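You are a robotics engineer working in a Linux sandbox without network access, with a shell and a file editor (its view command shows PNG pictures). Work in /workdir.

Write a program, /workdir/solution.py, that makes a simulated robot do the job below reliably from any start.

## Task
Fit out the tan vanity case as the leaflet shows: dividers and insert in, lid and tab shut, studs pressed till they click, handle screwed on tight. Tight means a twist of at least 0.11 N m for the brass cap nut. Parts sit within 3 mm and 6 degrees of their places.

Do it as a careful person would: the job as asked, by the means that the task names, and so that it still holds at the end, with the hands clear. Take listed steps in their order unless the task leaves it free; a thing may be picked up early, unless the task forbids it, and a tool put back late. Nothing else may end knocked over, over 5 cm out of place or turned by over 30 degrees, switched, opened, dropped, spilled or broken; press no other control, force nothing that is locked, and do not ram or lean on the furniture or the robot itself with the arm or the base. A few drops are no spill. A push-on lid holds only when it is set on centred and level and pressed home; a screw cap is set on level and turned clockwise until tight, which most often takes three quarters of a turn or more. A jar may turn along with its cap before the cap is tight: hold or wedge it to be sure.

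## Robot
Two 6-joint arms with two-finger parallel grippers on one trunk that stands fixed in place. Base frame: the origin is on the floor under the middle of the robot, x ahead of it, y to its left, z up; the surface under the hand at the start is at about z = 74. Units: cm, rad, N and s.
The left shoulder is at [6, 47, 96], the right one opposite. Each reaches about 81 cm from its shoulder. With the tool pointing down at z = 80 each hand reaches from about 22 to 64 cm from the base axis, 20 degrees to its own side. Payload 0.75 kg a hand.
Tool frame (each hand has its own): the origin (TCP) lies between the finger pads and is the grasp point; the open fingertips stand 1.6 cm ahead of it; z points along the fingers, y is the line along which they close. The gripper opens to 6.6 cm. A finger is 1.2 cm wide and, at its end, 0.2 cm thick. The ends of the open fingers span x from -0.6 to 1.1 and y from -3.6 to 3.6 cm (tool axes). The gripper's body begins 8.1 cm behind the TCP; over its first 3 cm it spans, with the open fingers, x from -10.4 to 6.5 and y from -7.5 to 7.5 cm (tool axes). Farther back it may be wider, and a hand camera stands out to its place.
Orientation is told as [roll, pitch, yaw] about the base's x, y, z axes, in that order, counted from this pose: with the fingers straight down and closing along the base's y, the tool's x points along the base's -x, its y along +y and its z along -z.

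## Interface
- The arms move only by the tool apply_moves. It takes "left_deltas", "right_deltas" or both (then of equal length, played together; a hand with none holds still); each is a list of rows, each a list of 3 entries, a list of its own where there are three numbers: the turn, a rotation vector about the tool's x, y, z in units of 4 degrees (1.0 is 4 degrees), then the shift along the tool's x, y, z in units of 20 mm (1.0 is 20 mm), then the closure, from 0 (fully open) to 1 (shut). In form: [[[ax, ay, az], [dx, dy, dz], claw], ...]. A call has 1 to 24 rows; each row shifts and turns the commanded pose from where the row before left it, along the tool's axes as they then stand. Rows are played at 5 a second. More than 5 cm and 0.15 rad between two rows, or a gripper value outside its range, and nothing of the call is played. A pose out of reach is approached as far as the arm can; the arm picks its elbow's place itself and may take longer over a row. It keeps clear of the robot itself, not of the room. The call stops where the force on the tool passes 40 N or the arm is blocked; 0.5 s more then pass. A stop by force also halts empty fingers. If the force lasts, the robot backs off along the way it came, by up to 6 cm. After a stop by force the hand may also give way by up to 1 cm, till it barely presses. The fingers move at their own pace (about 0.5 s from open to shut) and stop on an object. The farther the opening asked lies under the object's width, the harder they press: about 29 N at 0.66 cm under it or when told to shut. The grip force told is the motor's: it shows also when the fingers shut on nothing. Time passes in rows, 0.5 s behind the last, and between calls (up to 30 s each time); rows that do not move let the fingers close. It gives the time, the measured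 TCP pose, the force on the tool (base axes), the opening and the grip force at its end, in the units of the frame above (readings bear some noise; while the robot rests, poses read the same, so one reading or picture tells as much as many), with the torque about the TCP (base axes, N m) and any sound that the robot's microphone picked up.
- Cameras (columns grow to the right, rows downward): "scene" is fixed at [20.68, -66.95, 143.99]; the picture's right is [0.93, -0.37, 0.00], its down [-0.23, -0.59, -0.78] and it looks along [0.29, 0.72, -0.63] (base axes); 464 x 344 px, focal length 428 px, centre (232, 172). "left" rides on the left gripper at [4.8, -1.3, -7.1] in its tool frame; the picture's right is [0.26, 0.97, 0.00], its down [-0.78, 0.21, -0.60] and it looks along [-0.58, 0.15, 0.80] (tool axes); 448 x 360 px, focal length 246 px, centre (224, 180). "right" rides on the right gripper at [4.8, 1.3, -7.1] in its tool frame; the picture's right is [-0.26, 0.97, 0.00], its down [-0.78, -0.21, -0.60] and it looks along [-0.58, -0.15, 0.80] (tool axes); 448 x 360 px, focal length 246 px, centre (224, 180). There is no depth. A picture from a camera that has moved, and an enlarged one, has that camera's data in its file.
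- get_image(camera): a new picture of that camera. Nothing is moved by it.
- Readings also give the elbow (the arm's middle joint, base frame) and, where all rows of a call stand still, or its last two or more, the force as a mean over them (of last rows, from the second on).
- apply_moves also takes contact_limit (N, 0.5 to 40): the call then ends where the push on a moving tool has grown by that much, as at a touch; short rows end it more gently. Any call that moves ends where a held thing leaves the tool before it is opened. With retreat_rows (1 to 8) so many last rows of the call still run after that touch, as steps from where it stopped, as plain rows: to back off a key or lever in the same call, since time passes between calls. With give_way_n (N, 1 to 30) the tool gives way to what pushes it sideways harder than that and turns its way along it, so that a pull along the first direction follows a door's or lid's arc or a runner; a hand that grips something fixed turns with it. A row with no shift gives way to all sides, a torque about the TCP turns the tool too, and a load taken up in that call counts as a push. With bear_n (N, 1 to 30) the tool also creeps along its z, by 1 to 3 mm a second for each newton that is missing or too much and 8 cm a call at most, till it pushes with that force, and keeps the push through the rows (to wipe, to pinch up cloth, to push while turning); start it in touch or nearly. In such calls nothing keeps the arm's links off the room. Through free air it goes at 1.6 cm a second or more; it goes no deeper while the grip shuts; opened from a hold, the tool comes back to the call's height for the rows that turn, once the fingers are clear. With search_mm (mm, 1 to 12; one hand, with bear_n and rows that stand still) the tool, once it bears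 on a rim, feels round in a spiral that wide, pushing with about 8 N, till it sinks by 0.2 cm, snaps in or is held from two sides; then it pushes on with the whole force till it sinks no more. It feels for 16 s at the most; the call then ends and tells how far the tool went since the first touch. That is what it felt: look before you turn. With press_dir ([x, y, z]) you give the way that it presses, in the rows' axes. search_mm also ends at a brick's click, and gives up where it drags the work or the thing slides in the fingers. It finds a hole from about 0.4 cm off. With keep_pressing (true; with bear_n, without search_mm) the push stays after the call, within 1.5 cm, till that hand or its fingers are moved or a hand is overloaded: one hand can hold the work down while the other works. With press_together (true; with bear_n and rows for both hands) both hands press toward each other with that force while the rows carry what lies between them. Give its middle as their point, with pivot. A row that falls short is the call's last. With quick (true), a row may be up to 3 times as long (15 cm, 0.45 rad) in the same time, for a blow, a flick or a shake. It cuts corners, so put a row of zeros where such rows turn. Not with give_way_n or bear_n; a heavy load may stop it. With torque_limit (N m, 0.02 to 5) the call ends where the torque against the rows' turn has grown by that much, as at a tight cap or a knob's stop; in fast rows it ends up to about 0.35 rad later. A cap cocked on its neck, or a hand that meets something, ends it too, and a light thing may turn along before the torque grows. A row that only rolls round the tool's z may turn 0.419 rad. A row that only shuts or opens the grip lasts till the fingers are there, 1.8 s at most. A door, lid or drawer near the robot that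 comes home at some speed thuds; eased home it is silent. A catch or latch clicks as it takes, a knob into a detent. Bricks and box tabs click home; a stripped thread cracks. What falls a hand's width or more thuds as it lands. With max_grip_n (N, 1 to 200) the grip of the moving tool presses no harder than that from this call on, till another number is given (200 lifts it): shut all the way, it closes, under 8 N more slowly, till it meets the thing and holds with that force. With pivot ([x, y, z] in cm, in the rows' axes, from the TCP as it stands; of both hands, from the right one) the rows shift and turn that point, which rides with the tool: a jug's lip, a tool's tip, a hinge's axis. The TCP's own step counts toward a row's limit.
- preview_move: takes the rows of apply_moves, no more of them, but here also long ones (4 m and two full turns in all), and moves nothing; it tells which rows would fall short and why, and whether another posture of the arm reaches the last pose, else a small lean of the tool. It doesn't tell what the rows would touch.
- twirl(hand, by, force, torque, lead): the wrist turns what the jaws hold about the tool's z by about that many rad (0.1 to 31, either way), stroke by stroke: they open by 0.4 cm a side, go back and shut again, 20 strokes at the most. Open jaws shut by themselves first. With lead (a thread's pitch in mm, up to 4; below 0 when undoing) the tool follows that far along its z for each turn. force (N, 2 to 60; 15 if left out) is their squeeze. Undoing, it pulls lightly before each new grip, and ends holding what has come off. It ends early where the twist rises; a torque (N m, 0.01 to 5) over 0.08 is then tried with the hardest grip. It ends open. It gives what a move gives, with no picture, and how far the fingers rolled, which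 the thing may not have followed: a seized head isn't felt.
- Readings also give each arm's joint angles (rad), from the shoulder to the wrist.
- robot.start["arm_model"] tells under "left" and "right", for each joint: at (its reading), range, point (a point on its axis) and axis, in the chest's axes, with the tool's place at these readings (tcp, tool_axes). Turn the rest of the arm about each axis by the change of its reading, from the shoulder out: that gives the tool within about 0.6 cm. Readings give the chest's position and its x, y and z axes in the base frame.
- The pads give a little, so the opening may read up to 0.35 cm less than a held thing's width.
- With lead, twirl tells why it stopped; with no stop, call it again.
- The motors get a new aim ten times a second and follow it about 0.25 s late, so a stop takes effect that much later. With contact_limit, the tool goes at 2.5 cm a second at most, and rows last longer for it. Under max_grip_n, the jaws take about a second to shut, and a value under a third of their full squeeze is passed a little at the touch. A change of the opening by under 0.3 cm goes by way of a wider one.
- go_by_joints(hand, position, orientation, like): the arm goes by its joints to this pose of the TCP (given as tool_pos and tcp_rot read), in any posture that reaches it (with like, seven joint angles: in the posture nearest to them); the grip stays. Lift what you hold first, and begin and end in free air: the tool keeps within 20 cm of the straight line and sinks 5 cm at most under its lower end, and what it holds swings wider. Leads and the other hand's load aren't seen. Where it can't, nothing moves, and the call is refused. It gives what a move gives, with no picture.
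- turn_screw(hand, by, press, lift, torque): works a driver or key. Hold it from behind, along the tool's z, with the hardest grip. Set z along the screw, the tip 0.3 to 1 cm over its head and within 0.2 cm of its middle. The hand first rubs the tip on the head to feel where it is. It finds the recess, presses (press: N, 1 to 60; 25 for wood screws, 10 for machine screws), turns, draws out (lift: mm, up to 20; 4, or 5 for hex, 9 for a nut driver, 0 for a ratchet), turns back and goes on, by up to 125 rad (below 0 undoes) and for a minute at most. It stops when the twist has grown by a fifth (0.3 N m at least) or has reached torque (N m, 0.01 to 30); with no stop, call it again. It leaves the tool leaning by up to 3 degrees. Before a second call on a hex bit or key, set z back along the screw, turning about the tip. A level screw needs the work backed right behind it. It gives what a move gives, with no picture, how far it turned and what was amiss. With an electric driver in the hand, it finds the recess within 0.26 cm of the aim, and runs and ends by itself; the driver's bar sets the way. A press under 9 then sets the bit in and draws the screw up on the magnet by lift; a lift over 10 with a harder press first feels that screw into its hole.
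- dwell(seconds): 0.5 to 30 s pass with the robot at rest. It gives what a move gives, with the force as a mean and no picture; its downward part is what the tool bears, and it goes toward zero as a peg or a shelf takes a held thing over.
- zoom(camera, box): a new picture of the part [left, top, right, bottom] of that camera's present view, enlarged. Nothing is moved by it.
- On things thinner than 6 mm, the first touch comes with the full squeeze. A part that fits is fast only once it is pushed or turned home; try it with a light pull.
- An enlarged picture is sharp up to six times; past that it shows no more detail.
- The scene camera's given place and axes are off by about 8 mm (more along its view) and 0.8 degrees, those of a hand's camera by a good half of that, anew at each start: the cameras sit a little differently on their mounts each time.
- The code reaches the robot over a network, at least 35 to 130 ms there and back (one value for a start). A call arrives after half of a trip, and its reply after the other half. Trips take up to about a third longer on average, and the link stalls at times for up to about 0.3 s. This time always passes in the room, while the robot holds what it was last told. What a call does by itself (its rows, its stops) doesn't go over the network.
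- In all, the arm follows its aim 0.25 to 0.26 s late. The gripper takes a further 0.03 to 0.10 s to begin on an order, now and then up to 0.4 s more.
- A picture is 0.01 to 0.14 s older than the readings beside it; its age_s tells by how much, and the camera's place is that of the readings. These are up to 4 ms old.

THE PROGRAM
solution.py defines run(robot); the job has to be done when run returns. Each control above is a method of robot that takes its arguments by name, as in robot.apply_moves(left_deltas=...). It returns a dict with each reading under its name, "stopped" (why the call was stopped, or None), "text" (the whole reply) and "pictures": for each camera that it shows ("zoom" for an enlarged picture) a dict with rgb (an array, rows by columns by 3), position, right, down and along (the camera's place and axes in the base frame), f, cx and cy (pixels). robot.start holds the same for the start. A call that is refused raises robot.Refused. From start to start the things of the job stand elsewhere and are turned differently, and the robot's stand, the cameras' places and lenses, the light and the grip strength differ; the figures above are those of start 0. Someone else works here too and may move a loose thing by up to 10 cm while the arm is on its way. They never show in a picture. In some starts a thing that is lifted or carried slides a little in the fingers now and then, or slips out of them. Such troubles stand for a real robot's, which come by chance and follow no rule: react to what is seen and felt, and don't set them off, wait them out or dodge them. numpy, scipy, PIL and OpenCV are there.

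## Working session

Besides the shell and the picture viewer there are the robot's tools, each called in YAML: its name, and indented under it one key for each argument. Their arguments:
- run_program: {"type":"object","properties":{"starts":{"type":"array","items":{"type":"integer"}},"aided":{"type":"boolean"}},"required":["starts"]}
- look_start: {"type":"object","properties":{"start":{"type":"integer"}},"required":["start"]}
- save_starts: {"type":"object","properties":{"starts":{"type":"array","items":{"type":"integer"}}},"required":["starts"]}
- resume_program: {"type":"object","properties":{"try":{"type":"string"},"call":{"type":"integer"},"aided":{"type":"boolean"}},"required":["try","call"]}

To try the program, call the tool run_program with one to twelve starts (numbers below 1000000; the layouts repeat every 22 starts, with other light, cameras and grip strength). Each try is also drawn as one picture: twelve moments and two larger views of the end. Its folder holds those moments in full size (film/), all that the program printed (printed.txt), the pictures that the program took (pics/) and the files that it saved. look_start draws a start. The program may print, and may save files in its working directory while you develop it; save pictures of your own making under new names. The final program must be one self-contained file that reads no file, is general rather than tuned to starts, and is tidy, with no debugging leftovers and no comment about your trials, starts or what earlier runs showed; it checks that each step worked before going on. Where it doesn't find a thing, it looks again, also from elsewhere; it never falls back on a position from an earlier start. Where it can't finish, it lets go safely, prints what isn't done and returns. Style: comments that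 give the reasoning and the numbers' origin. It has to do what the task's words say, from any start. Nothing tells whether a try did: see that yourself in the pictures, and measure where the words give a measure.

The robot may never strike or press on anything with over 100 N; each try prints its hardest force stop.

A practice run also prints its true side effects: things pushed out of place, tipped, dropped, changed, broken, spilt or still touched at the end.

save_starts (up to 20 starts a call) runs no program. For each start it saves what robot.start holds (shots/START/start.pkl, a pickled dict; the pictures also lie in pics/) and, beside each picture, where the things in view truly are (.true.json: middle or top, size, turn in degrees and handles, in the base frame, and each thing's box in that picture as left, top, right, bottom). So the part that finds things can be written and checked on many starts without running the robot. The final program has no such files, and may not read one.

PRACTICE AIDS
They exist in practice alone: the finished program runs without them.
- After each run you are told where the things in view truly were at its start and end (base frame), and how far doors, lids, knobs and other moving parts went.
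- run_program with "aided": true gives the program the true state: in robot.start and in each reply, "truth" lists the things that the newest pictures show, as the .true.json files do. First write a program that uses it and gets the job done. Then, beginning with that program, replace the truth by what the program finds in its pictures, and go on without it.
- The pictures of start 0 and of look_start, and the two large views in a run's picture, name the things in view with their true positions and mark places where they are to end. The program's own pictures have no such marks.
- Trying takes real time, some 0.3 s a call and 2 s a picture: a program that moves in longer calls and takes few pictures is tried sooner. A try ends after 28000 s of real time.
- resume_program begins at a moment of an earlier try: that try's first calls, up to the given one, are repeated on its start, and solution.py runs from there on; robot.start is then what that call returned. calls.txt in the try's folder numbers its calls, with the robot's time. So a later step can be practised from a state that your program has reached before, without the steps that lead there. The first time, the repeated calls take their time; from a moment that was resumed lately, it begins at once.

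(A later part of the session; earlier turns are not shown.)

```bash
cd /workdir; cat src/20_view.py src/30_calib.py
```

```text
# ---------------------------------------------------------------- pictures

class View:
    """A picture from a hand's camera, with the arm's state as it was taken."""

    def __init__(self, arm, picture):
        self.arm, self.gap, self.rgb, self.f = arm, arm.gap, picture["rgb"], picture["f"]
        self.centre = np.array([picture["cx"], picture["cy"]]) - 0.5      # pixel 0 has its middle at 0
        self.size = np.array(self.rgb.shape[1::-1])
        # A picture tells the camera's axes to four decimals, finer than any other reading.
        self.q = arm.q = arm.blend(arm.q, told_camera(picture) @ inv(arm.told_mount), 5e-3, 0.2e-3)
        self.camera = arm.tcp(self.q) @ arm.mount

    def local(self, points):
        return (points - self.camera[:3, 3]) @ self.camera[:3, :3]

    def project(self, points):
        p = self.local(points)
        return p[..., :2] / np.maximum(p[..., 2:], 0.1) * self.f + self.centre

    def rays(self, pixels):
        slopes = (pixels - self.centre) / self.f
        return unit(np.concatenate([slopes, np.ones_like(slopes[..., :1])], -1) @ self.camera[:3, :3].T)

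    def holds(self, pixels, border=3):
        return ((pixels > border) & (pixels < self.size - 1 - border)).all(-1)


def snap(arm, place=None, width=None):
    """A view from a hand; if asked, enlarged so as to show width cm round a place."""
    if place is not None:
        lens = arm.robot.start["pictures"][arm.name]
        size = np.array(lens["rgb"].shape[1::-1])
        x, y, depth = moved(inv(arm.tcp(arm.q) @ arm.mount), [place])[0]
        span = size * max(lens["f"] * width / max(depth, 1) / size[0], 0.2)
        if span[0] < 0.9 * size[0]:
            corner = np.clip(lens["f"] * np.array([x, y]) / depth + (size - span) / 2, 0, size - span)
            box = np.r_[corner, corner + span].round().astype(int).tolist()
            return View(arm, arm.robot.zoom(camera=arm.name, box=box)["pictures"]["zoom"])
    return View(arm, arm.robot.get_image(camera=arm.name)["pictures"][arm.name])


def table_colour(views):
    """The colour of the lit table in one camera's views: the commonest tint where the table must be."""
    pixels = np.mgrid[0:views[0].size[0]:5, 0:views[0].size[1] // 3:5].reshape(2, -1).T      # clear of the fingers
    colours = []
    for view in views:
        rays, eye = view.rays(pixels), view.camera[:3, 3]
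        ground = eye + rays * (TABLE - eye[2]) / rays[:, 2:]
        u, v = pixels[(abs(ground[:, 0] - 42) < 16) & (abs(ground[:, 1]) < 42)].T
        colours.append(cv2.blur(view.rgb, (3, 3))[v, u] + 1.0)
    colours = np.vstack(colours)
    tint = np.diff(np.log(colours))
    trials = tint[norm(tint) < 0.45][::50]
    commonest = max(trials, key=lambda trial: (norm(tint[::5] - trial) < 0.05).sum())
    return np.percentile(colours[norm(tint - commonest) < 0.05], 60, axis=0).astype(np.float32)


# ---------------------------------------------------------------- calibration

def feature_tracks(views):
    """Spots of the room that three or more views show: a list of (view, pixel) sightings for each."""
    sift = cv2.SIFT_create(nfeatures=700, contrastThreshold=0.02, enable_precise_upscale=True)
    pixels, looks = [], []
    for view in views:
        # What is dark in nearly all pictures of a camera are its own fingers.
        own = [other.rgb.max(2) < 0.6 * other.arm.white.max() for other in views if other.arm is view.arm]
        free = ~ndimage.binary_dilation(np.mean(own, 0) > 0.85, iterations=6)
        spots, look = sift.detectAndCompute(cv2.cvtColor(view.rgb, cv2.COLOR_RGB2GRAY), free.astype(np.uint8))
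        pixels.append(np.reshape([spot.pt for spot in spots], (-1, 2)))
        looks.append(np.sqrt(look / look.sum(1, keepdims=True)) if len(spots) > 12 else None)
    parent = {}

    def root(sighting):
        while parent.setdefault(sighting, sighting) != sighting:
            sighting = parent[sighting]
        return sighting

    for i, j in itertools.combinations([k for k, look in enumerate(looks) if look is not None], 2):
        a, b = views[i], views[j]
        unlike = 1 - looks[i] @ looks[j].T
        best, two = unlike.argmin(1), np.partition(unlike, 1, axis=1)
        m = np.flatnonzero((two[:, 0] < 0.64 * two[:, 1]) & (unlike.argmin(0)[best] == np.arange(len(best))))
        # The two rays must nearly meet: within the 6 or 7 degrees that a camera may be off.
        skew = np.cross(a.rays(pixels[i][m]), b.rays(pixels[j][best[m]])) @ unit((b.camera - a.camera)[:3, 3])
        m = m[abs(skew) < 0.15]
        if len(m) < 12:
            continue
        _, agree = cv2.findEssentialMat((pixels[i][m] - a.centre) / a.f, (pixels[j][best[m]] - b.centre) / b.f,
                                        np.eye(3), cv2.RANSAC, 0.99, 1 / a.f, 150)
        if agree is not None and agree.sum() > 10:
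            for k in m[agree[:, 0] > 0]:
                parent[root((i, k))] = root((j, best[k]))
    tracks = {}
    for i, k in list(parent):
        tracks.setdefault(root((i, k)), []).append((i, pixels[i][k]))
    return [track for track in tracks.values() if len({i for i, _ in track}) == len(track) > 2]


def sums(index, values, count):
    total = np.zeros((count,) + values.shape[1:])
    np.add.at(total, index, values)
    return total


def calibrate(arms, views):
    """Bundle adjustment: find each arm's joint offsets, sag, footing and camera mount such that the rays to
    each tracked spot meet. Sets them, corrects the views, and returns the spots that are well fixed."""
    tracks = feature_tracks(views)
    if len(tracks) < 60:
        raise Setback("the pictures have too little in common to calibrate the arms")
    seen_in = np.array([i for track in tracks for i, _ in track])
    spot = np.array([k for k, track in enumerate(tracks) for _ in track])
    slopes = np.array([(pixel - views[i].centre) / views[i].f for track in tracks for i, pixel in track])
    # How far off each number may be: joints by degrees and the camera by 5 mm and half a degree, as the
    # task says; the footing and the sag take up what is left. Each single view may be off a little too.
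    spread = np.r_[[0.05] * 6, [0.3] * 3, [0.008] * 3, [0.3] * 3, [0.003] * 3, [0.01] * 3]
    spread = np.r_[np.tile(spread, len(arms)), np.tile([0.03] * 3 + [1e-3] * 3, len(views))]
    own = [[i for i, view in enumerate(views) if view.arm is arm] for arm in arms]
    joints = np.array([view.q for view in views])

    def cameras(x):
        C = twist(x[21 * len(arms):].reshape(-1, 6))
        for arm, index, y in zip(arms, own, x[:21 * len(arms)].reshape(-1, 21)):
            arm.offset, arm.mount, arm.sag = y[:6], arm.told_mount @ twist(y[6:12]), y[18:]
            arm.base = shift(*arm.shoulder) @ twist(y[12:18]) @ shift(*-arm.shoulder)
            C[index] = arm.tcp(joints[index]) @ arm.mount @ C[index]
        return C

    x, f = np.zeros(len(spread)), views[0].f
    C = cameras(x)[seen_in]
    rays = unit(np.einsum("nij,nj->ni", C[:, :3, :3], np.c_[slopes, np.ones(len(spot))]))
    across = np.eye(3) - rays[:, :, None] * rays[:, None]
    X = np.linalg.solve(sums(spot, across, len(tracks)) + 1e-9 * np.eye(3),
                        sums(spot, across @ C[:, :3, 3:], len(tracks)))[..., 0]
    for slack in (20, 20, 10, 5, 3, 2, 1, 1, 0.7, 0.7, 0.7):              # pixels that a sighting may be off
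        D = inv(cameras(x)) @ np.array([cameras(x + step) for step in 1e-5 * np.eye(len(x))[:21 * len(arms)]])
        G = np.concatenate([D[..., :3, 3], turn_vector(D[..., :3, :3])], -1).reshape(len(D), -1).T / 1e-5
        G = np.c_[G, np.eye(len(G))]                                      # the views' motion for each number
        C = cameras(x)[seen_in]
        Y = np.einsum("nji,nj->ni", C[:, :3, :3], X[spot] - C[:, :3, 3])
        ahead, depth = Y[:, 2] > 5, np.maximum(Y[:, 2:], 5)
        miss = f * (Y[:, :2] / depth - slopes)
        weight = np.sqrt(ahead / (1 + (norm(miss) / slack) ** 2))[:, None, None] / max(slack / 2, 0.4)
        lens = weight * f / depth[..., None] * (np.eye(3)[:2] - (Y[:, :2] / depth)[..., None] * UP)
        by_spot = lens @ np.swapaxes(C[:, :3, :3], 1, 2)
        by_view = np.concatenate([-lens, np.cross(lens, Y[:, None])], 2)
        spot_t, view_t, error = np.swapaxes(by_spot, 1, 2), np.swapaxes(by_view, 1, 2), weight * miss[..., None]
        # The spots are eliminated from the normal equations (Schur's complement).
        loose = inv(sums(spot, spot_t @ by_spot, len(X)) + 1e-3 * np.eye(3))
        W = np.zeros((len(X), len(views), 6, 3))
        W[spot, seen_in] = view_t @ by_spot
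        W = W.reshape(len(X), -1, 3)
        pull = sums(spot, spot_t @ error, len(X))
        S = linalg.block_diag(*sums(seen_in, view_t @ by_view, len(views))) - np.tensordot(W @ loose, W, [(0, 2)] * 2)
        g = sums(seen_in, view_t @ error, len(views)).ravel() - (W @ loose @ pull).sum(0)[:, 0]
        step = -np.linalg.solve(G.T @ S @ G + np.diag(spread ** -2), G.T @ g + x / spread ** 2)
        X, x = X - (loose @ (pull + (G @ step @ W)[..., None]))[..., 0], x + step
    for view, camera in zip(views, cameras(x)):
        view.camera = camera
    note("calibration", len(X), np.median(norm(miss)), x[:42].reshape(2, 21) * 1e3, x[42:].reshape(-1, 6).std(0) * 1e3, np.bincount(seen_in))
    if np.median(norm(miss)) > 1:
        raise Setback("the pictures don't agree on a calibration")
    return X[(sums(spot, 1.0 * (norm(miss) < 1), len(X)) > 2) & (np.trace(loose, axis1=1, axis2=2) < 0.5 ** 2)]
```

```bash
cd /workdir; cat src/40_shapes.py src/45_kit.py src/50_fit.py
```

```text
# ---------------------------------------------------------------- shapes

TAN, CREAM, WINE, BRASS, WOOD, DARK, GREY = range(7)      # materials, which pictures tell apart by colour
NOTHING, CREASE, SEAM = -1, -2, -3                        # no material, and two kinds of line on a surface


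class Piece:
    """A convex solid of one material."""

    def __init__(self, corners, material):
        hull = ConvexHull(corners)
        self.corners, self.material = hull.points[hull.vertices], material
        self.planes = np.unique(hull.equations.round(5), axis=0)
        self.middle = (self.corners.min(0) + self.corners.max(0)) / 2
        self.radius = norm(self.corners - self.middle).max()
        edges = []                    # points on the edges, each with the edge's direction and both faces' normals
        for (face, corner), other in np.ndenumerate(hull.neighbors):
            normals = hull.equations[[face, other], :3]
            if face < other and normals[0] @ normals[1] < 0.9999:
                a, b = hull.points[np.delete(hull.simplices[face], corner)]
                edges += [[p, unit(b - a), *normals] for p in dots(a, b)]
        self.edges = np.array(edges)

    def distance(self, points):
        """Negative inside; a little short of the truth off the edges."""
        return (self.planes[:, :3] @ points.T + self.planes[:, 3:]).max(0)

    def hit(self, origin, rays):
        """How far each ray goes till it enters the piece."""
        slope = rays @ self.planes[:, :3].T + 1e-12
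        way = -(self.planes[:, :3] @ origin + self.planes[:, 3]) / slope
        enter, leave = np.where(slope < 0, way, 0).max(1), np.where(slope > 0, way, np.inf).min(1)
        return np.where(enter < leave, enter, np.inf)


class Shape:
    """A rigid body of convex pieces, with lines (kind, points) that show on its surface. Its core is
    the part of it by whose colours it is searched for."""

    def __init__(self, pieces, lines=(), core=None):
        self.pieces, self.lines, self.core = pieces, list(lines), core or self
        self.corners = np.vstack([piece.corners for piece in pieces])
        self.middle = (self.corners.min(0) + self.corners.max(0)) / 2
        self.radius = norm(self.corners - self.middle).max()
        edges = [edge for piece in pieces for edge in piece.edges]
        kinds = [piece.material for piece in pieces for _ in piece.edges]
        for kind, line in lines:
            edges += [[p, unit(b - a), UP, UP] for a, b in zip(line, line[1:]) for p in dots(a, b, 0.3)]
            kinds += [kind] * (len(edges) - len(kinds))
        bare = self.distance(np.array(edges)[:, 0]) > -0.02
        self.edges, self.kinds = np.array(edges)[bare], np.array(kinds)[bare]
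        self.skin = thinned(self.edges[:, 0], int(12 + 7 * self.radius))      # stands for it in tests of clearance

    def distance(self, points):
        return np.min([piece.distance(points) for piece in self.pieces], 0)

    def layer(self, inner, outer, count):
        """Evenly spread points whose distance from the shape is between inner and outer."""
        low, high = self.corners.min(0) - outer, self.corners.max(0) + outer
        points = np.random.default_rng(0).uniform(low, high, (20000, 3))
        distance = self.distance(points)
        return thinned(points[(distance > inner) & (distance < outer)][:2000], count)

    def plus(self, other, T=np.eye(4)):
        """This shape joined with another that stands at T."""
        return Shape(self.pieces + [Piece(moved(T, piece.corners), piece.material) for piece in other.pieces],
                     self.lines + [(kind, moved(T, line)) for kind, line in other.lines])


class Thing:
    """A shape at a pose. quality tells how well pictures last bore that out, from 0 to 1."""

    def __init__(self, shape, T):
        self.shape, self.T, self.quality = shape, T, 0.0

    @property
    def middle(self):
        return moved(self.T, [self.shape.middle])[0]

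    def distance(self, points, far=3.0):
        """Distance from each point, but far at the most."""
        out, local = np.full(points.shape[:-1], far), moved(inv(self.T), points)
        near = (abs(local - self.shape.middle) < np.ptp(self.shape.corners, axis=0) / 2 + far).all(-1)
        if near.any():
            out[near] = np.minimum(self.shape.distance(local[near]), far)
        return out


def cast(origin, rays, things):
    """Distance and material of what each ray meets first, and its number among the things."""
    depth, found = np.full(len(rays), np.inf), np.full((len(rays), 2), NOTHING)
    for number, thing in enumerate(things):
        start, ways = moved(inv(thing.T), [origin])[0], rays @ thing.T[:3, :3]
        for piece in thing.shape.pieces:
            to = piece.middle - start
            near = np.flatnonzero((ways @ to) ** 2 > to @ to - piece.radius ** 2)
            if len(near):
                hit = piece.hit(start, ways[near])
                first = hit < depth[near]
                depth[near[first]], found[near[first]] = hit[first], (piece.material, number)
    return depth, found[:, 0], found[:, 1]


def thinned(points, count):
    """So many of the points, each the farthest from those before it."""
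    chosen, gaps = [], norm(points - points.mean(0)) + 1e3
    for _ in range(min(count, len(points))):
        chosen.append(gaps.argmax())
        gaps = np.minimum(gaps, norm(points - points[chosen[-1]]))
    return points[chosen]


def dots(a, b, spacing=0.5):
    count = int(norm(b - a) / spacing) + 1
    return a + np.outer(np.arange(0.5, count), b - a) / count


def block(x, y, z, material, bevel=0.0):
    """A box between the given bounds, with its edges cut back by bevel."""
    bounds = np.sort([x, y, z])
    signs = np.array(list(itertools.product((-1, 1), repeat=3)))
    halves = np.diff(bounds)[:, 0] / 2 - bevel * (1 - np.eye(3))
    return Piece((bounds.mean(1) + signs[:, None] * halves).reshape(-1, 3), material)


def ring(radius, z, x=0.0, y=0.0, sides=24):
    angle = np.linspace(0, 2 * np.pi, sides + 1)
    return np.c_[x + radius * np.cos(angle), y + radius * np.sin(angle), np.full(sides + 1, z)]


def turned(profile, material, x=0.0, y=0.0, sides=24):
    """A solid of revolution through the (radius, z) points of a profile."""
    return Piece(np.vstack([ring(radius, z, x, y, sides)[1:] for radius, z in profile]), material)


def dome(radius, foot, top):
    return [(radius * np.cos(a * DEG), foot + (top - foot) * np.sin(a * DEG)) for a in (0, 25, 50, 70, 88)]


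def frame(x, y, z):
    return np.array([[x, y, z], [-x, y, z], [-x, -y, z], [x, -y, z], [x, y, z]], float)


def tray(x, y, z, wall, floor, material, bevel=0.0):
    """The five pieces of an open box with half sizes x and y."""
    return [block((-x, x), (-y, y), (z[0], z[0] + floor), material, bevel)] + [
        piece for s in (-1, 1) for piece in (block((s * x, s * (x - wall)), (-y, y), z, material, bevel),
                                             block((-x, x), (s * y, s * (y - wall)), z, material, bevel))]


# The kit, as measured in enlarged pictures. Each part's origin is the middle of its underside, and x runs
# along it. The case's hinge is on its +y side.
RIM, LID_TOP, POST_TOP = 7.8, 9.2, 11.2
HOLES = [(x, y) for x in (-7.5, 7.5) for y in (-4.0, 4.0)]
POSTS = [(-6.0, 0.0), (6.0, 0.0)]
HINGE, TAB_HINGE = shift(0, 5.625, RIM), shift(0, -5.74, 8.81)
LID_OPEN, TAB_OPEN = 101.7 * DEG, 85 * DEG
BODY = Shape(tray(8.95, 5.47, (0, 7.9), 0.5, 0.5, TAN, 0.24) + [block((-8.26, 8.26), (-4.75, 4.75), (0.5, 0.53), CREAM)]
             + [block((-8.31, 8.31), (s * 4.94, s * 4.97), (0.84, 7.57), CREAM) for s in (-1, 1)]
             + [block((s * 8.42, s * 8.45), (-4.85, 4.85), (0.84, 7.57), CREAM) for s in (-1, 1)])
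BARE_LID = Shape([block((-8.97, 8.97), (-5.52, 5.52), (RIM, LID_TOP), TAN, 0.1),
                  block((-6.8, 6.8), (-3.55, 3.55), (RIM - 0.03, RIM), CREAM)], [(SEAM, frame(8.5, 5.0, LID_TOP))])
POST = Shape([turned([(0.3, LID_TOP), (0.3, POST_TOP - 0.15), (0.2, POST_TOP)], BRASS, sides=16)])
HOLE = Shape([turned([(0.26, LID_TOP), (0.26, LID_TOP + 0.01)], DARK)])
LID = reduce(lambda lid, extra: lid.plus(*extra), [(POST, shift(*at)) for at in POSTS]
             + [(HOLE, shift(*at)) for at in HOLES], BARE_LID)
TAB = Shape([Piece([(x, y, z) for y in (-5.9, -5.58) for x, z in
                    [(-1.46, 8.85), (1.46, 8.85), *ring(1.46, 0, 0, 6.06, 12)[6:, :2]]], WINE)])
LONG = Shape([block((s * 0.26, s * 8.4), (-0.2, 0.2), (0, 4.4), WINE) for s in (-1, 1)]
             + [block((-0.3, 0.3), (-0.2, 0.2), (0, 2.15), WINE)])
SHORT = Shape([block((s * 0.26, s * 4.9), (-0.2, 0.2), (0, 4.4), WINE) for s in (-1, 1)]
              + [block((-0.3, 0.3), (-0.2, 0.2), (2.25, 4.4), WINE)])
INSERT = Shape(tray(8.3, 4.8, (0, 2.2), 0.4, 0.4, CREAM, 0.15)
               + [block((-0.66, 0.66), (-4.45, 4.45), (0.3, 2.6), WINE, 0.15)])
ARCH = [(-5.0, 0.22), (-4.3, 0.22), (-2.57, 2.65), (2.57, 2.65), (4.3, 0.22), (5.0, 0.22)]   # the strap's core
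STRAP = [(y * s, z * t) for y, z in ((0.76, 0.06), (0.4, 0.22)) for s in (-1, 1) for t in (-1, 1)]
HANDLE = Shape([turned([(1.29, 0), (1.29, 0.38)], WINE, *at) for at in POSTS]
               + [Piece([(x, y, z + up) for x, z in ends for y, up in STRAP], WINE) for ends in zip(ARCH, ARCH[1:])],
               [(CREASE, ring(0.375, 0.38, *at, sides=8)) for at in POSTS])
COLLAR = Shape([turned([(1.4, 0), (1.4, 0.7)], BRASS, sides=32)],
               [(CREASE, ring(radius, z)) for radius in (0.37, 1.4) for z in (0, 0.7)])
NUT = Shape([turned([(0.88, 0)] + dome(0.88, 1.3, 2.0), BRASS)], [(CREASE, ring(0.88, z)) for z in (0, 1.3)])
STUD = Shape([turned([(0.69, 0.6)] + dome(0.69, 1.36, 1.68), BRASS),
              turned([(0.15, 0), (0.2, 0.1), (0.2, 0.6)], BRASS, sides=12)],
             [(CREASE, ring(0.69, z)) for z in (0.6, 1.36)])
NAMES = {LONG: "long divider", SHORT: "short divider", INSERT: "insert", STUD: "stud", COLLAR: "collar",
         HANDLE: "handle", NUT: "cap nut"}
# A divider with its seat in the stand, which hides all but its upper 3 cm.
SEAT = Shape([block((-5, 5), (-1.4, 1.4), (-0.6, 0), WOOD)]
             + [block((-3.5, 3.5), (s * 0.25, s * 0.75), (0, 1.4), WOOD) for s in (-1, 1)])
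STOOD = {divider: Shape(divider.pieces + SEAT.pieces, core=Shape([block((-end, end), (-0.2, 0.2), (1.4, 4.4), WINE)]))
         for divider, end in ((LONG, 8.4), (SHORT, 4.9))}
# A finger's end in the fingertips' frame, on the +y side and shut.
FINGER = [(x, y, z) for xs, ys, z in (((-0.52, 0.52), (0, 0.13), 0), ((-2.8, 2.3), (0.65, 3.0), -6.6),
                                      ((-2.8, 2.3), (0.65, 3.4), -9)) for x in xs for y in ys]
FINGERS = [Shape([Piece(np.multiply(FINGER, [1, s, 1]), DARK)]) for s in (1, -1)]


def hinged(hinge, angle):
    return hinge @ pose(rx(-angle)) @ inv(hinge)


def case_shape(lid, tab):
    return BODY.plus(LID.plus(TAB, hinged(TAB_HINGE, tab)), hinged(HINGE, lid))


OPEN, AJAR, SHUT = case_shape(LID_OPEN, TAB_OPEN), case_shape(0, TAB_OPEN), case_shape(0, 0)
TABLESS = BODY.plus(LID)
CASE_FLOOR = np.mgrid[-9:9.1:1.5, -5.5:5.6:1.375, 0:1].reshape(3, -1).T
NAMES[OPEN] = "case"


def fingers_at(T, gap):
    return [Thing(finger, T @ shift(y=s * gap / 2)) for finger, s in zip(FINGERS, (1, -1))]


def fingers_in(view):
    """The two fingers of the hand whose camera took a view."""
    return fingers_at(view.camera @ inv(view.arm.mount) @ view.arm.fingers, view.gap)


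# ---------------------------------------------------------------- fitting shapes to pictures

# Hue (degrees), saturation and brightness of the materials once the table counts as white. Each is told
# by where its range begins to hold, holds fully, begins to fade and has faded.
ANY = (-999, -998, 998, 999)
PALETTE = [(TAN, (11, 15, 23.5, 26), (0.2, 0.33, 0.82, 0.95), ANY),
           (CREAM, (27, 32, 41, 48), (0.1, 0.18, 0.47, 0.6), (0.2, 0.35, 9, 10)),
           (WINE, (-35, -18, 9, 17), (0.15, 0.28, 2, 3), ANY),
           (BRASS, (31, 34, 50, 62), (0.33, 0.5, 2, 3), ANY),
           (BRASS, (20, 25, 50, 62), (0.7, 0.8, 2, 3), ANY),        # where it mirrors wood or leather
           (WOOD, (23, 26, 31.5, 34), (0.25, 0.38, 0.68, 0.8), ANY),
           (DARK, ANY, (-2, -1, 0.3, 0.5), (-2, -1, 0.3, 0.45)),
           (GREY, ANY, (-2, -1, 0.1, 0.18), (0.3, 0.42, 9, 10))]
HSV_STEPS = [(np.arange(256) * 1.5 + 180) % 360 - 180, np.arange(256) / 255, np.arange(256) / 128]
LIKENESS = np.float32([[np.interp(steps, ranges[k], (0, 1, 1, 0)) for _, *ranges in PALETTE]
                       for k, steps in enumerate(HSV_STEPS)])


def materials(colours):
    """How much each colour of a white-balanced picture looks like each material, from 0 to 1."""
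    hsv = cv2.split(cv2.convertScaleAbs(cv2.cvtColor(colours, cv2.COLOR_RGB2HSV) * np.float32([1 / 1.5, 255, 128])))
    out = np.zeros((GREY + 1,) + colours.shape[:2], np.float32)
    for k, (material, *_) in enumerate(PALETTE):
        hue, saturation, value = [cv2.LUT(channel, table) for channel, table in zip(hsv, LIKENESS[:, k])]
        out[material] = np.maximum(out[material], hue * saturation * value)
    return np.moveaxis(out, 0, 2)


def outline(thing, view, others, most=260):
    """The points of a thing's outlines and lines that a view should show: where they are in the thing,
    their pixels, their outward normals in the picture, and the materials inside and outside."""
    edges, inside, eye = thing.shape.edges, thing.shape.kinds, view.camera[:3, 3]
    points = moved(thing.T, edges[:, 0])
    along, first, second = np.swapaxes(edges[:, 1:] @ thing.T[:3, :3].T, 0, 1)
    sight = points - eye
    rim = (first * sight).sum(1) * (second * sight).sum(1) < 0        # one face toward the eye, one away
    index = np.flatnonzero((rim | (inside < 0)) & view.holds(view.project(points)) & (view.local(points)[:, 2] > 3))
    index = index[np.linspace(0, len(index) - 1, min(len(index), 2 * most)).astype(int)]
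    pixels, far, inside = view.project(points[index]), norm(sight[index]), inside[index]
    out = np.cross(along[index], sight[index])
    out *= np.where((out * (first + second)[index]).sum(1) < 0, -1, 1)[:, None]
    normals = unit((out @ view.camera[:3, :3])[:, :2])
    probes = pixels + np.multiply.outer([-1.5, -0.2, 0.4, 2.5], normals)
    depth, material, number = [a.reshape(4, -1) for a in cast(eye, view.rays(probes).reshape(-1, 3), [thing] + others)]
    shows = (number[:2] == 0).all(0) & np.where(
        inside < 0, depth[1] > far - 0.1,
        (material[:2] == inside).all(0) & (material[2:] != inside).all(0) & (depth[2:] > far - 0.5).all(0))
    return edges[index[shows], 0], pixels[shows], normals[shows], inside[shows], material[3, shows]


class Scan:
    """Short lines across a thing's expected edges in one view, and how edge-like each place on them is."""
    HALF = 10

    def __init__(self, thing, view, others, reach):
        self.points, pixels, self.normals, inside, outside = outline(thing, view, others)
        if len(pixels) < 4:
            return
        local = view.local(moved(thing.T, self.points))
        self.scale = view.f / np.median(local[:, 2])                 # pixels to the cm
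        self.step = max(reach * self.scale / self.HALF, 0.8)
        places = pixels[:, None] + self.normals[:, None] * self.step * np.arange(-self.HALF - 3, self.HALF + 4)[:, None]
        aside = self.normals[:, None] @ [[0, 1], [-1, 0]]
        picture = view.rgb / view.arm.white
        colours = sum(cv2.remap(picture, (places + s * aside).astype(np.float32), None, cv2.INTER_LINEAR,
                                borderMode=cv2.BORDER_REPLICATE) for s in (-1, 0, 1)) / 3

        def at(values, offset):
            return values[:, 3 + offset:values.shape[1] - 3 + offset]

        like, rows = materials(colours), np.arange(len(pixels))
        own, beyond = like[rows, :, inside], like[rows, :, outside]
        beyond = np.where(outside[:, None] < 0, 1 - own, np.maximum(beyond, 0.5 * (1 - own)))
        fitting = np.maximum(at(own, -1), at(own, -2)) * np.maximum(at(beyond, 2), at(beyond, 3))
        fitting[inside < 0] = 0.7
        change = norm(at(colours, 1) - at(colours, -1))
        # A seam is a pale thread: it stands out most in blue.
        blue, wide = ndimage.uniform_filter1d(colours[..., 2], 3), 2 + (0.1 * self.scale > 2.5 * self.step)
        thread = 3 * (at(blue, 0) - np.maximum(at(blue, wide), at(blue, -wide)))
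        change[inside == SEAM] = np.maximum(thread, 0)[inside == SEAM]
        contrast = (change / (at(colours, 0).mean(2) + 0.15)) ** 2
        self.score = contrast / (contrast + 0.15 ** 2) * (0.1 + 0.9 * fitting)
        before, after = np.roll(change, 1, 1), np.roll(change, -1, 1)
        self.peaks = np.where((change >= before) & (change > after), self.score, 0)
        self.peaks[:, [0, -1]] = 0
        between = np.clip((after - before) / (2 * np.maximum(2 * change - before - after, 1e-6)), -0.5, 0.5)
        self.places = np.arange(-self.HALF, self.HALF + 1) + between
        # How many steps each point moves along its line as the thing shifts or turns about its middle.
        pull = np.c_[self.normals, -(self.normals * local[:, :2]).sum(1) / local[:, 2]] * view.f / local[:, 2:]
        pull = pull @ view.camera[:3, :3].T @ thing.T[:3, :3] / self.step
        self.motion = np.c_[pull, np.cross(self.points - thing.shape.middle, pull)]


def fit(thing, views, others, spread, reach=0.5, hands=True):
    """Move a thing till its edges lie on those in the views. spread is how far it may be off, as three
    shifts and three turns along its own axes; reach how far to look for the edges. Returns the share of
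    its edges that were found, from 0 to 1, and sets thing.doubt to what is left of the spread."""
    middle, spread, total = shift(*thing.shape.middle), np.array(spread, float), np.zeros(6)
    chance = np.random.default_rng(0).normal(size=(400, 6)) * np.linspace(0, 1.2, 400)[:, None]
    others = [other for other in others if other is not thing]
    thing.doubt = spread
    for stage, span in enumerate([reach, reach / 2, min(reach / 4, 0.15), 0.08]):
        scans = [Scan(thing, view, others + fingers_in(view) * hands, span) for view in views]
        scans = [scan for scan in scans if len(scan.points) > 3]
        if not scans:
            return 0.0
        # Each view may also be shifted a little as a whole: the calibration is good to about 0.3 mm.
        J = np.c_[np.vstack([scan.motion for scan in scans]),
                  linalg.block_diag(*[scan.normals * scan.scale / scan.step for scan in scans])]
        firmness = np.r_[spread, [0.03] * 2 * len(scans)] ** -2
        places, peaks = np.vstack([scan.places for scan in scans]), np.vstack([scan.peaks for scan in scans])
        # The shapes are good to about 0.25 mm and an edge is found to half a step.
        error = np.concatenate([np.full(len(s.points), np.hypot(0.5, 0.025 * s.scale / s.step)) for s in scans])
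        x, rows = np.zeros(J.shape[1]), np.arange(len(J))
        if stage == 0:                # many poses are tried first, so as not to settle on a neighbouring edge
            trials = chance * np.minimum(spread, np.repeat([reach, reach / thing.shape.radius], 3) / 1.5)
            score = ndimage.gaussian_filter1d(np.pad(np.vstack([s.score for s in scans]), [(0, 0), (3, 3)]), 1.2)
            lands = np.clip(np.rint(J[:, :6] @ trials.T) + Scan.HALF + 3, 0, score.shape[1] - 1).astype(int)
            x[:6] = trials[score[rows[:, None], lands].sum(0).argmax()]
        for leeway in (4, 3, 2.2, 1.8, 1.5, 1.5):
            miss = places - (J @ x)[:, None]
            match = peaks * np.exp(-0.5 * (miss / (leeway * error[:, None])) ** 2)
            best = match.argmax(1)
            miss, match = miss[rows, best], match[rows, best]
            weight = match / (2 * error) ** 2             # neighbouring points err alike, so each counts less
            H = J.T @ (J * weight[:, None]) + np.diag(firmness)
            x += np.linalg.solve(H, J.T @ (weight * miss) - firmness * np.r_[total + x[:6], x[6:]])
        thing.T, total = thing.T @ middle @ twist(x[:6]) @ inv(middle), total + x[:6]
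    thing.doubt = np.sqrt(np.diag(inv(H))[:6])
    return match.sum() / (len(match) + 3)
```

```bash
cd /workdir; cat src/55_find.py src/60_bench.py
```

```text
# ---------------------------------------------------------------- finding things

ROOM = np.array([[16, -58, TABLE - 1], [78, 66, TABLE + 25]])     # the part of the table that the arms can reach


class Votes:
    """A grid over a box of space that tells how much each cell looks like something in the views that
    show it. judge(view, colours, expected) gives each pixel's likeness and the weight of its vote;
    expected is the material of the known thing that the pixel should show."""

    def __init__(self, views, known, box, cell, judge):
        self.low, self.cell = box[0], cell
        self.places = np.stack(np.meshgrid(*[np.arange(a, b, cell) for a, b in box.T], indexing="ij"), -1)
        flat = self.places.reshape(len(self.places), -1, 3).astype(np.float32)
        total, count = np.zeros((2,) + flat.shape[:2], np.float32)
        for view in views:
            coarse = np.mgrid[1.5:view.size[0]:4, 1.5:view.size[1]:4].T
            depth, expected = [
                np.kron(values.reshape(coarse.shape[:2]), np.ones((4, 4)))[:view.size[1], :view.size[0]] for values in
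                cast(view.camera[:3, 3], view.rays(coarse).reshape(-1, 3), known + fingers_in(view))[:2]]
            like, weight = judge(view.rgb / view.arm.white, expected)
            local = cv2.transform(flat, inv(view.camera)[:3])
            pixels = local[..., :2] / np.maximum(local[..., 2:], 0.1) * view.f + view.centre.astype(np.float32)
            seen = cv2.remap(np.dstack([like, weight, np.minimum(depth, 999)]).astype(np.float32), pixels, None,
                             cv2.INTER_NEAREST)
            weight = seen[..., 1] * (np.einsum("...i,...i", local, local) < seen[..., 2] ** 2) * (local[..., 2] > 3)
            total, count = total + weight * seen[..., 0], count + weight
        self.share, self.count = [values.reshape(self.places.shape[:3]) for values in (total / (count + 0.5), count)]

    def at(self, points):
        return ndimage.map_coordinates(self.share, np.moveaxis(points - self.low, -1, 0) / self.cell, order=1)


def votes_for(shape, views, known, box, cell):
    """Votes for a shape's materials. Pixels that a known thing of such a material explains don't vote."""
    wanted = list({piece.material for piece in shape.core.pieces} - {DARK})

    def judge(colours, expected):
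        explained = cv2.dilate(np.isin(expected, wanted).astype(np.uint8), np.ones((5, 5)))
        return materials(colours)[..., wanted].max(2), 1 - explained

    return Votes(views, known, box, cell, judge)


def guesses(shape, votes, tilt, count):
    """Up to count distinct poses, with scores, at which a shape is well voted for and the space round it
    is not. It lies tipped by tilt about its length, or anyhow if that is None. The search is by
    evolution: the better of many random poses are kept and varied by ever smaller steps."""
    chance = np.random.default_rng(0)
    solid, halo = shape.layer(-0.3, 0, 60), shape.layer(1.2 * votes.cell, 2 * votes.cell + 0.05 * shape.radius, 60)

    def score(T):
        return votes.at(moved(T, solid)).mean(-1) - 0.7 * votes.at(moved(T, halo)).mean(-1)

    number = int(500 * shape.radius)
    odds = votes.share.ravel().astype(float) ** 6 + 1e-12
    if shape.radius < 2:              # small parts may touch, so each is searched for from the middle of its own box
        odds *= norm(votes.places - votes.places.mean((0, 1, 2))).ravel() < 0.8
    seeds = chance.choice(votes.places.reshape(-1, 3), number, p=odds / odds.sum())
    R = (Rotation.random(number, 0).as_matrix() if tilt is None else rz(chance.uniform(0, 7, number)) @ rx(tilt))
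    T = pose(R, seeds) @ pose(p=-chance.choice(solid, number))
    freedom = np.r_[1, 1, 1, np.array([tilt is None, tilt is None, 1]) * 1.5 / shape.radius] * votes.cell
    scores = score(T)
    for keep, step in zip(np.geomspace(number / 10, 12, 14).astype(int), np.geomspace(2, 0.15, 14)):
        T = T[np.argsort(-scores)[:keep], None]
        change = chance.normal(size=(keep, 12, 6)) * np.linspace(0, step, 12)[:, None] * freedom
        middle = pose(p=moved(T, [shape.middle])[..., 0, :])
        T = middle @ twist(change) @ inv(middle) @ T
        scores = score(T)
        T, scores = T[np.arange(keep), scores.argmax(1)], scores.max(1)
    found = []
    for k in np.argsort(-scores):
        if all(shape.distance(moved(inv(other) @ T[k], shape.corners)).max() > 1.5 * votes.cell for _, other in found):
            found.append((scores[k], T[k]))
    return found[:count]


def best_views(views, place, known, count=10):
    """The views that show a place largest, with nothing in front of it."""
    def shows(view):
        sight = place - view.camera[:3, 3]
        return (view.holds(view.project(place), 10) and view.local(place)[2] > 3
                and cast(view.camera[:3, 3], unit(sight[None]), known + fingers_in(view))[0][0] > norm(sight) - 1)

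    return sorted(filter(shows, views), key=lambda view: view.local(place)[2] / view.f)[:count]


def find(shapes, views, known, box, tilts=(0, np.pi / 2, np.pi, None)):
    """The thing of one of these shapes that best explains what the views show in a box, or None."""
    cell = 0.2 if shapes[0].radius < 2 else 0.5 if shapes[0].radius < 11 else 0.8
    votes, best, top = votes_for(shapes[0], views, known, box, cell), None, 0

    def refine(thing, count, reach):
        lean = 0.02 if tilt_of(thing.T) < 0.1 else 0.15
        shown = best_views(views, thing.middle, known, count) if len(views) > count else views
        thing.quality = fit(thing, shown, known, [reach] * 3 + [lean, lean, 0.15], reach)
        return thing.quality

    for tilt, shape in itertools.product(tilts, shapes):
        if tilt != 0 and best and best.quality > 0.62:
            break
        for score, T in guesses(shape.core, votes, tilt, 3):
            if score > 0.12 and score / 2 + 0.75 > top:
                thing = Thing(shape, T)
                merit = refine(thing, 4, 2 * cell) + score / 2 - 0.05 * (tilt != 0)      # in doubt, it stands upright
                if merit > top:
                    best, top = thing, merit
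    return best if best and refine(best, 10, 1.5 * cell) > 0.22 else None


def brass_spots(views, known, box):
    """Places where something small and brassy lies, the likeliest first."""
    votes = votes_for(STUD, views, known, box, 0.5)
    blob = ndimage.gaussian_filter(votes.share, 0.8) - 0.7 * ndimage.gaussian_filter(votes.share, 3.0)
    peaks = (blob == ndimage.maximum_filter(blob, 5)) & (blob > 0.15)
    return votes.places[peaks][np.argsort(-blob[peaks])]


def around(place, half):
    return place + np.outer([-1, 1], half * np.ones(3))


def inside(place, box):
    return ((place > box[0]) & (place < box[1])).all()


# ---------------------------------------------------------------- the bench, and ways across it

def clutter(views, known, spots):
    """Two maps of the table in cells of 1 cm: how high things of unknown shape stand, and where it is bare."""
    def judge(flat, darkest):
        def blocked(colours, expected):
            smooth = cv2.GaussianBlur(colours, (0, 0), 1.2)
            like, bright = materials(smooth), smooth.mean(2)
            even = cv2.morphologyEx(bright, cv2.MORPH_GRADIENT, np.ones((3, 3))) < 0.14 * bright
            table = (like[..., GREY] > 0.3) & (bright > darkest) & (bright < 1.2) & even
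            free = table | ndimage.binary_dilation((like[..., flat] > 0.3).any(2) | (expected != NOTHING), iterations=3)
            return cv2.morphologyEx(np.uint8(~free), cv2.MORPH_CLOSE, np.ones((9, 9))), np.ones_like(bright)
        return blocked

    def closed(values, size):
        return ndimage.grey_closing(values * 1.0, size)

    ground = np.c_[ROOM[:, :2], [TABLE + 0.5, TABLE + 1]]
    floor = Votes(views, known, ground, 1.0, judge([BRASS], 0.55))
    bare = floor.share[..., 0] < 0.55
    wood = votes_for(SEAT, views, known, ground, 1.0).share[..., 0] > 0.5
    wood = closed(ndimage.binary_opening(wood, np.ones((2, 2))), 5)
    # Space is free where pictures look through it at the table, at wood, at brass or at a known thing.
    blocked = Votes(views, known, ROOM + 1.5 * UP, 1.0, judge([WOOD, BRASS], 0)).share
    height = closed(np.cumprod(blocked > 0.72, 2).sum(2), 5)
    # Grey things show only by their outlines or by tracked spots, so whatever leaves a trace counts as
    # 5 cm high. The table's front edge and the shadows round known things don't.
    on_table = np.maximum.accumulate(bare.mean(1) > 0.5).cumsum()[:, None] > 1
    crowded = (norm(spots[:, None] - spots) < 4).sum(1) > 2
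    spots = spots[crowded & (np.min([thing.distance(spots) for thing in known], 0) > 2.5)]
    tops = np.zeros_like(height)
    cells = np.clip(np.rint(spots[:, :2] - ROOM[0, :2]).astype(int), 0, np.array(tops.shape) - 1)
    np.maximum.at(tops, tuple(cells.T), spots[:, 2] - TABLE)
    apart = np.min([thing.distance(floor.places + np.outer([0, 8, 16], UP)).min(2) for thing in known], 0) > 2.5
    trace = ((blocked[..., 0] > 0.5) | ~bare | (tops > 2.5)) & apart & on_table
    trace = closed(trace > ndimage.maximum_filter(wood, 5), 5)
    # Broad things hide the space above them. The spots tracked on them tell how high they really are.
    tops = np.maximum.accumulate(ndimage.maximum_filter(tops * trace, (3, 21)))
    height = np.clip(height, np.maximum(tops, 5), np.maximum(tops + 3, 9))
    return np.maximum(height * trace, wood) * on_table, on_table & (trace + wood == 0)


# The hand in the fingertips' frame: the rail that the fingers run on, the camera, the bracket opposite
# it and the motor, after the sizes that the task gives.
HAND = thinned(Shape([block((-2.3, 1.7), (-7.5, 7.5), (-11.6, -9.4), DARK),
                      block((1.7, 6.3), (-3.2, 3.2), (-12, -8.7), DARK),
                      block((-11.8, -2.3), (-2.8, 2.8), (-15.6, -11.1), DARK),
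                      block((-3.5, 3.5), (-3.5, 3.5), (-24, -11.6), DARK)]).edges[:, 0], 90)
FINGER_SKIN = np.vstack([FINGER[:4], thinned(FINGERS[0].edges[:, 0], 26)])
SAFE = 2.5                            # clearance that is ample for a move at speed


class Bench:
    """The known things on the table, and a field of distances from the table and all else."""

    def __init__(self):
        self.things, self.heights, self.field, self.bare = [], None, None, None

    def chart(self, views, spots):
        self.heights, bare = clutter(views, self.things, spots)
        solid = np.arange(-2.5, 40) < self.heights[..., None]
        self.field = (ndimage.distance_transform_edt(~solid) - ndimage.distance_transform_edt(solid)) + solid - 0.5
        self.bare = ndimage.distance_transform_edt(np.pad(bare, 1))[1:-1, 1:-1] - 0.5

    def others(self, *things):
        return [thing for thing in self.things if thing not in things]

    def height(self, points):
        return ndimage.map_coordinates(self.heights, np.moveaxis(points[..., :2] - ROOM[0, :2], -1, 0), order=0)

    def bareness(self, points):
        """How far the table under each point is bare all round."""
        return ndimage.map_coordinates(self.bare, np.moveaxis(points[..., :2] - ROOM[0, :2], -1, 0), order=1)

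    def distance(self, points, things):
        cells = np.moveaxis(points - [*ROOM[0, :2], TABLE - 2.5], -1, 0)
        out = np.minimum(ndimage.map_coordinates(self.field, cells, order=1, mode="nearest"), 3)
        for thing in things:
            near = points[..., 2] < thing.middle[2] + thing.shape.radius + 3
            out[near] = np.minimum(out[near], thing.distance(points[near]))
        return out

    def clearances(self, arm, q, opening, things):
        """For each posture, the distances of points on the hand and forearm, and what each should have."""
        finger = FINGER_SKIN + [0, opening / 2, 0]
        skin = np.vstack([finger, finger * [1, -1, 1], HAND])
        elbow, wrist = [moved(arm.base, joint) for joint in arm.chain(q + arm.flex(q))[:2]]
        forearm = np.linspace(wrist, elbow, 10, axis=1) - 4.5 * UP
        distances = self.distance(np.concatenate([moved(arm.tip(q), skin), forearm], 1), things)
        # The fingertips are placed to a millimetre and may brush the table; the rest is known more roughly.
        return distances, np.r_[np.interp(-skin[:, 2], [0, 3, 9], [0.1, 0.6, 1.0]), np.ones(10)]

    def effort(self, arm, T, opening, things):
        """How awkward each of a stack of fingertip poses is: 0 when easy, inf when impossible."""
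        q = arm.solve(T)
        cost = strain(q)
        able = np.isfinite(cost)
        if able.any():
            distances, wanted = self.clearances(arm, q[able], opening, things)
            room = ((distances + 0.3) / (wanted + 0.3)).min(1)
            cost[able] += np.where(room > 0.35, 4 * np.maximum(1.4 - room, 0) ** 2, np.inf)
        return cost

    def route(self, arm, goal):
        """A joint path to a goal: straight if that is clear, else rising at the start and sinking at the end."""
        things = self.others(arm.load)

        def gaps(path):
            least = self.clearances(arm, path, max(arm.gap, arm.opening), things)[0].min(1)
            if arm.load:
                carried = moved(arm.tip(path) @ arm.hold, arm.load.shape.skin)
                least = np.minimum(least, self.distance(carried, things).min(1))
            return least

        lift = np.array([0, -1, 0, 0, 1, 0])            # raises the hand by about 5 cm for 0.1 rad, and keeps its tilt
        rises = itertools.product((0, 0.06, 0.13, 0.22, 0.33, 0.46), repeat=2)
        ways = [np.array([arm.q, arm.q + a * lift, goal + b * lift, goal]) for a, b in rises]
        ways.sort(key=lambda way: abs(np.diff(way[:, 1])).sum())
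        # Beside the open lid or a leaflet the way may have to bend sideways too.
        chance = np.random.default_rng(0)
        ways += [way + np.outer([0, 1, 1, 0], [0.1, 0.05, 0.15, 0, 0.1, 0.3]) * chance.normal(size=(4, 6))
                 for way in ways * 3]
        floor = min(0.8, gaps(np.array([arm.q, goal])).min() - 0.15)
        best, lowest = None, np.inf
        for number, way in enumerate(ways):
            path = densify(np.clip(way, *(arm.limits + [0.03, -0.03]).T), 0.025)
            strides = norm(np.diff(path, axis=0) * [45, 45, 30, 20, 20, 8])       # roughly in cm
            if strides.sum() < lowest and (best is None or number < 36):
                clear = gaps(path[1:])
                cost = strides @ (1 + 3 * np.maximum(SAFE - clear, 0) ** 2)
                if clear.min() > floor and cost < lowest:
                    best, lowest = path, cost
        if best is None:
            raise Setback("no clear way for the %s arm" % arm.name)
        return best

    def go(self, arm, T):
        goal = arm.solve(T)
        if np.isnan(goal).any():
            raise Setback("out of the %s arm's reach" % arm.name)
        arm.follow(self.route(arm, goal), 2.5 if arm.load else 3.5)

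    def inspect(self, arm, thing, count=2, width=None):
        """Views of a thing from different sides. They show width cm, or else the thing with a margin."""
        width = width or 2 * thing.shape.radius + 9
        if not arm.load:
            arm.opening = WIDEST
        heading, slant, far = [a.ravel() for a in np.meshgrid(np.arange(0, 360, 24) * DEG,
                                                              np.array([18, 32, 46, 58]) * DEG, [1, 1.3, 1.7])]
        # The thing is sighted 20 degrees off the fingers' line, where they leave the picture free.
        aim = (inv(arm.fingers) @ arm.mount)[:3, 3] + np.outer(far * np.clip(width, 16, 27), ry(-20 * DEG) @ UP)
        T = pose(rz(heading) @ ry(20 * DEG - slant) @ DOWN, thing.middle) @ pose(p=-aim)
        q, things = arm.solve(T), self.others(arm.load)
        cost = strain(q) / 3 + 1.5 * far + 2 * abs(slant - 0.65)
        points, sights = moved(thing.T, thing.shape.skin[:24]), np.zeros((len(T), 3))
        for k in np.flatnonzero(np.isfinite(cost)):
            camera = arm.tcp(q[k]) @ arm.mount
            rays, local = points - camera[:3, 3], moved(inv(camera), points)
            carried = [Thing(arm.load.shape, T[k] @ arm.hold)] if arm.load else []
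            hand = fingers_at(T[k], arm.gap if arm.load else WIDEST) + carried
            seen = cast(camera[:3, 3], unit(rays), self.others(thing, arm.load) + hand)[0] > norm(rays) - 0.5
            seen &= (abs(local[:, :2]) < local[:, 2:] * [0.88, 0.7]).all(1)       # the picture's half sizes over f
            room = min([self.clearances(arm, q[k:k + 1], WIDEST, things)[0].min()]
                       + [self.distance(moved(load.T, load.shape.skin), things).min() for load in carried])
            cost[k] += 6 * (1 - seen.mean()) if room > 2 and seen.any() else np.inf
            sights[k] = unit(rays.mean(0))
        views = []
        while len(views) < count and np.isfinite(cost.min()):
            k = np.nanargmin(cost + 0.3 * abs(q - arm.q).max(1))
            self.go(arm, T[k])
            views.append(snap(arm, thing.middle, width))
            cost += 12 * np.maximum(sights @ sights[k] - 0.55, 0)
        if not views:
            raise Setback("the %s hand can't get a view there" % arm.name)
        return views


def strain(q):
    """The cost of postures with the elbow nearly straight, the wrist nearly straight or a joint near its end."""
    excess = np.stack([(0.95 - q[..., 2]) / 0.3, (0.5 - q[..., 4]) / 0.25, (abs(q[..., 5]) - 2.6) / 0.25])
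    return np.nan_to_num((np.maximum(excess, 0) ** 2).sum(0), nan=np.inf)
```

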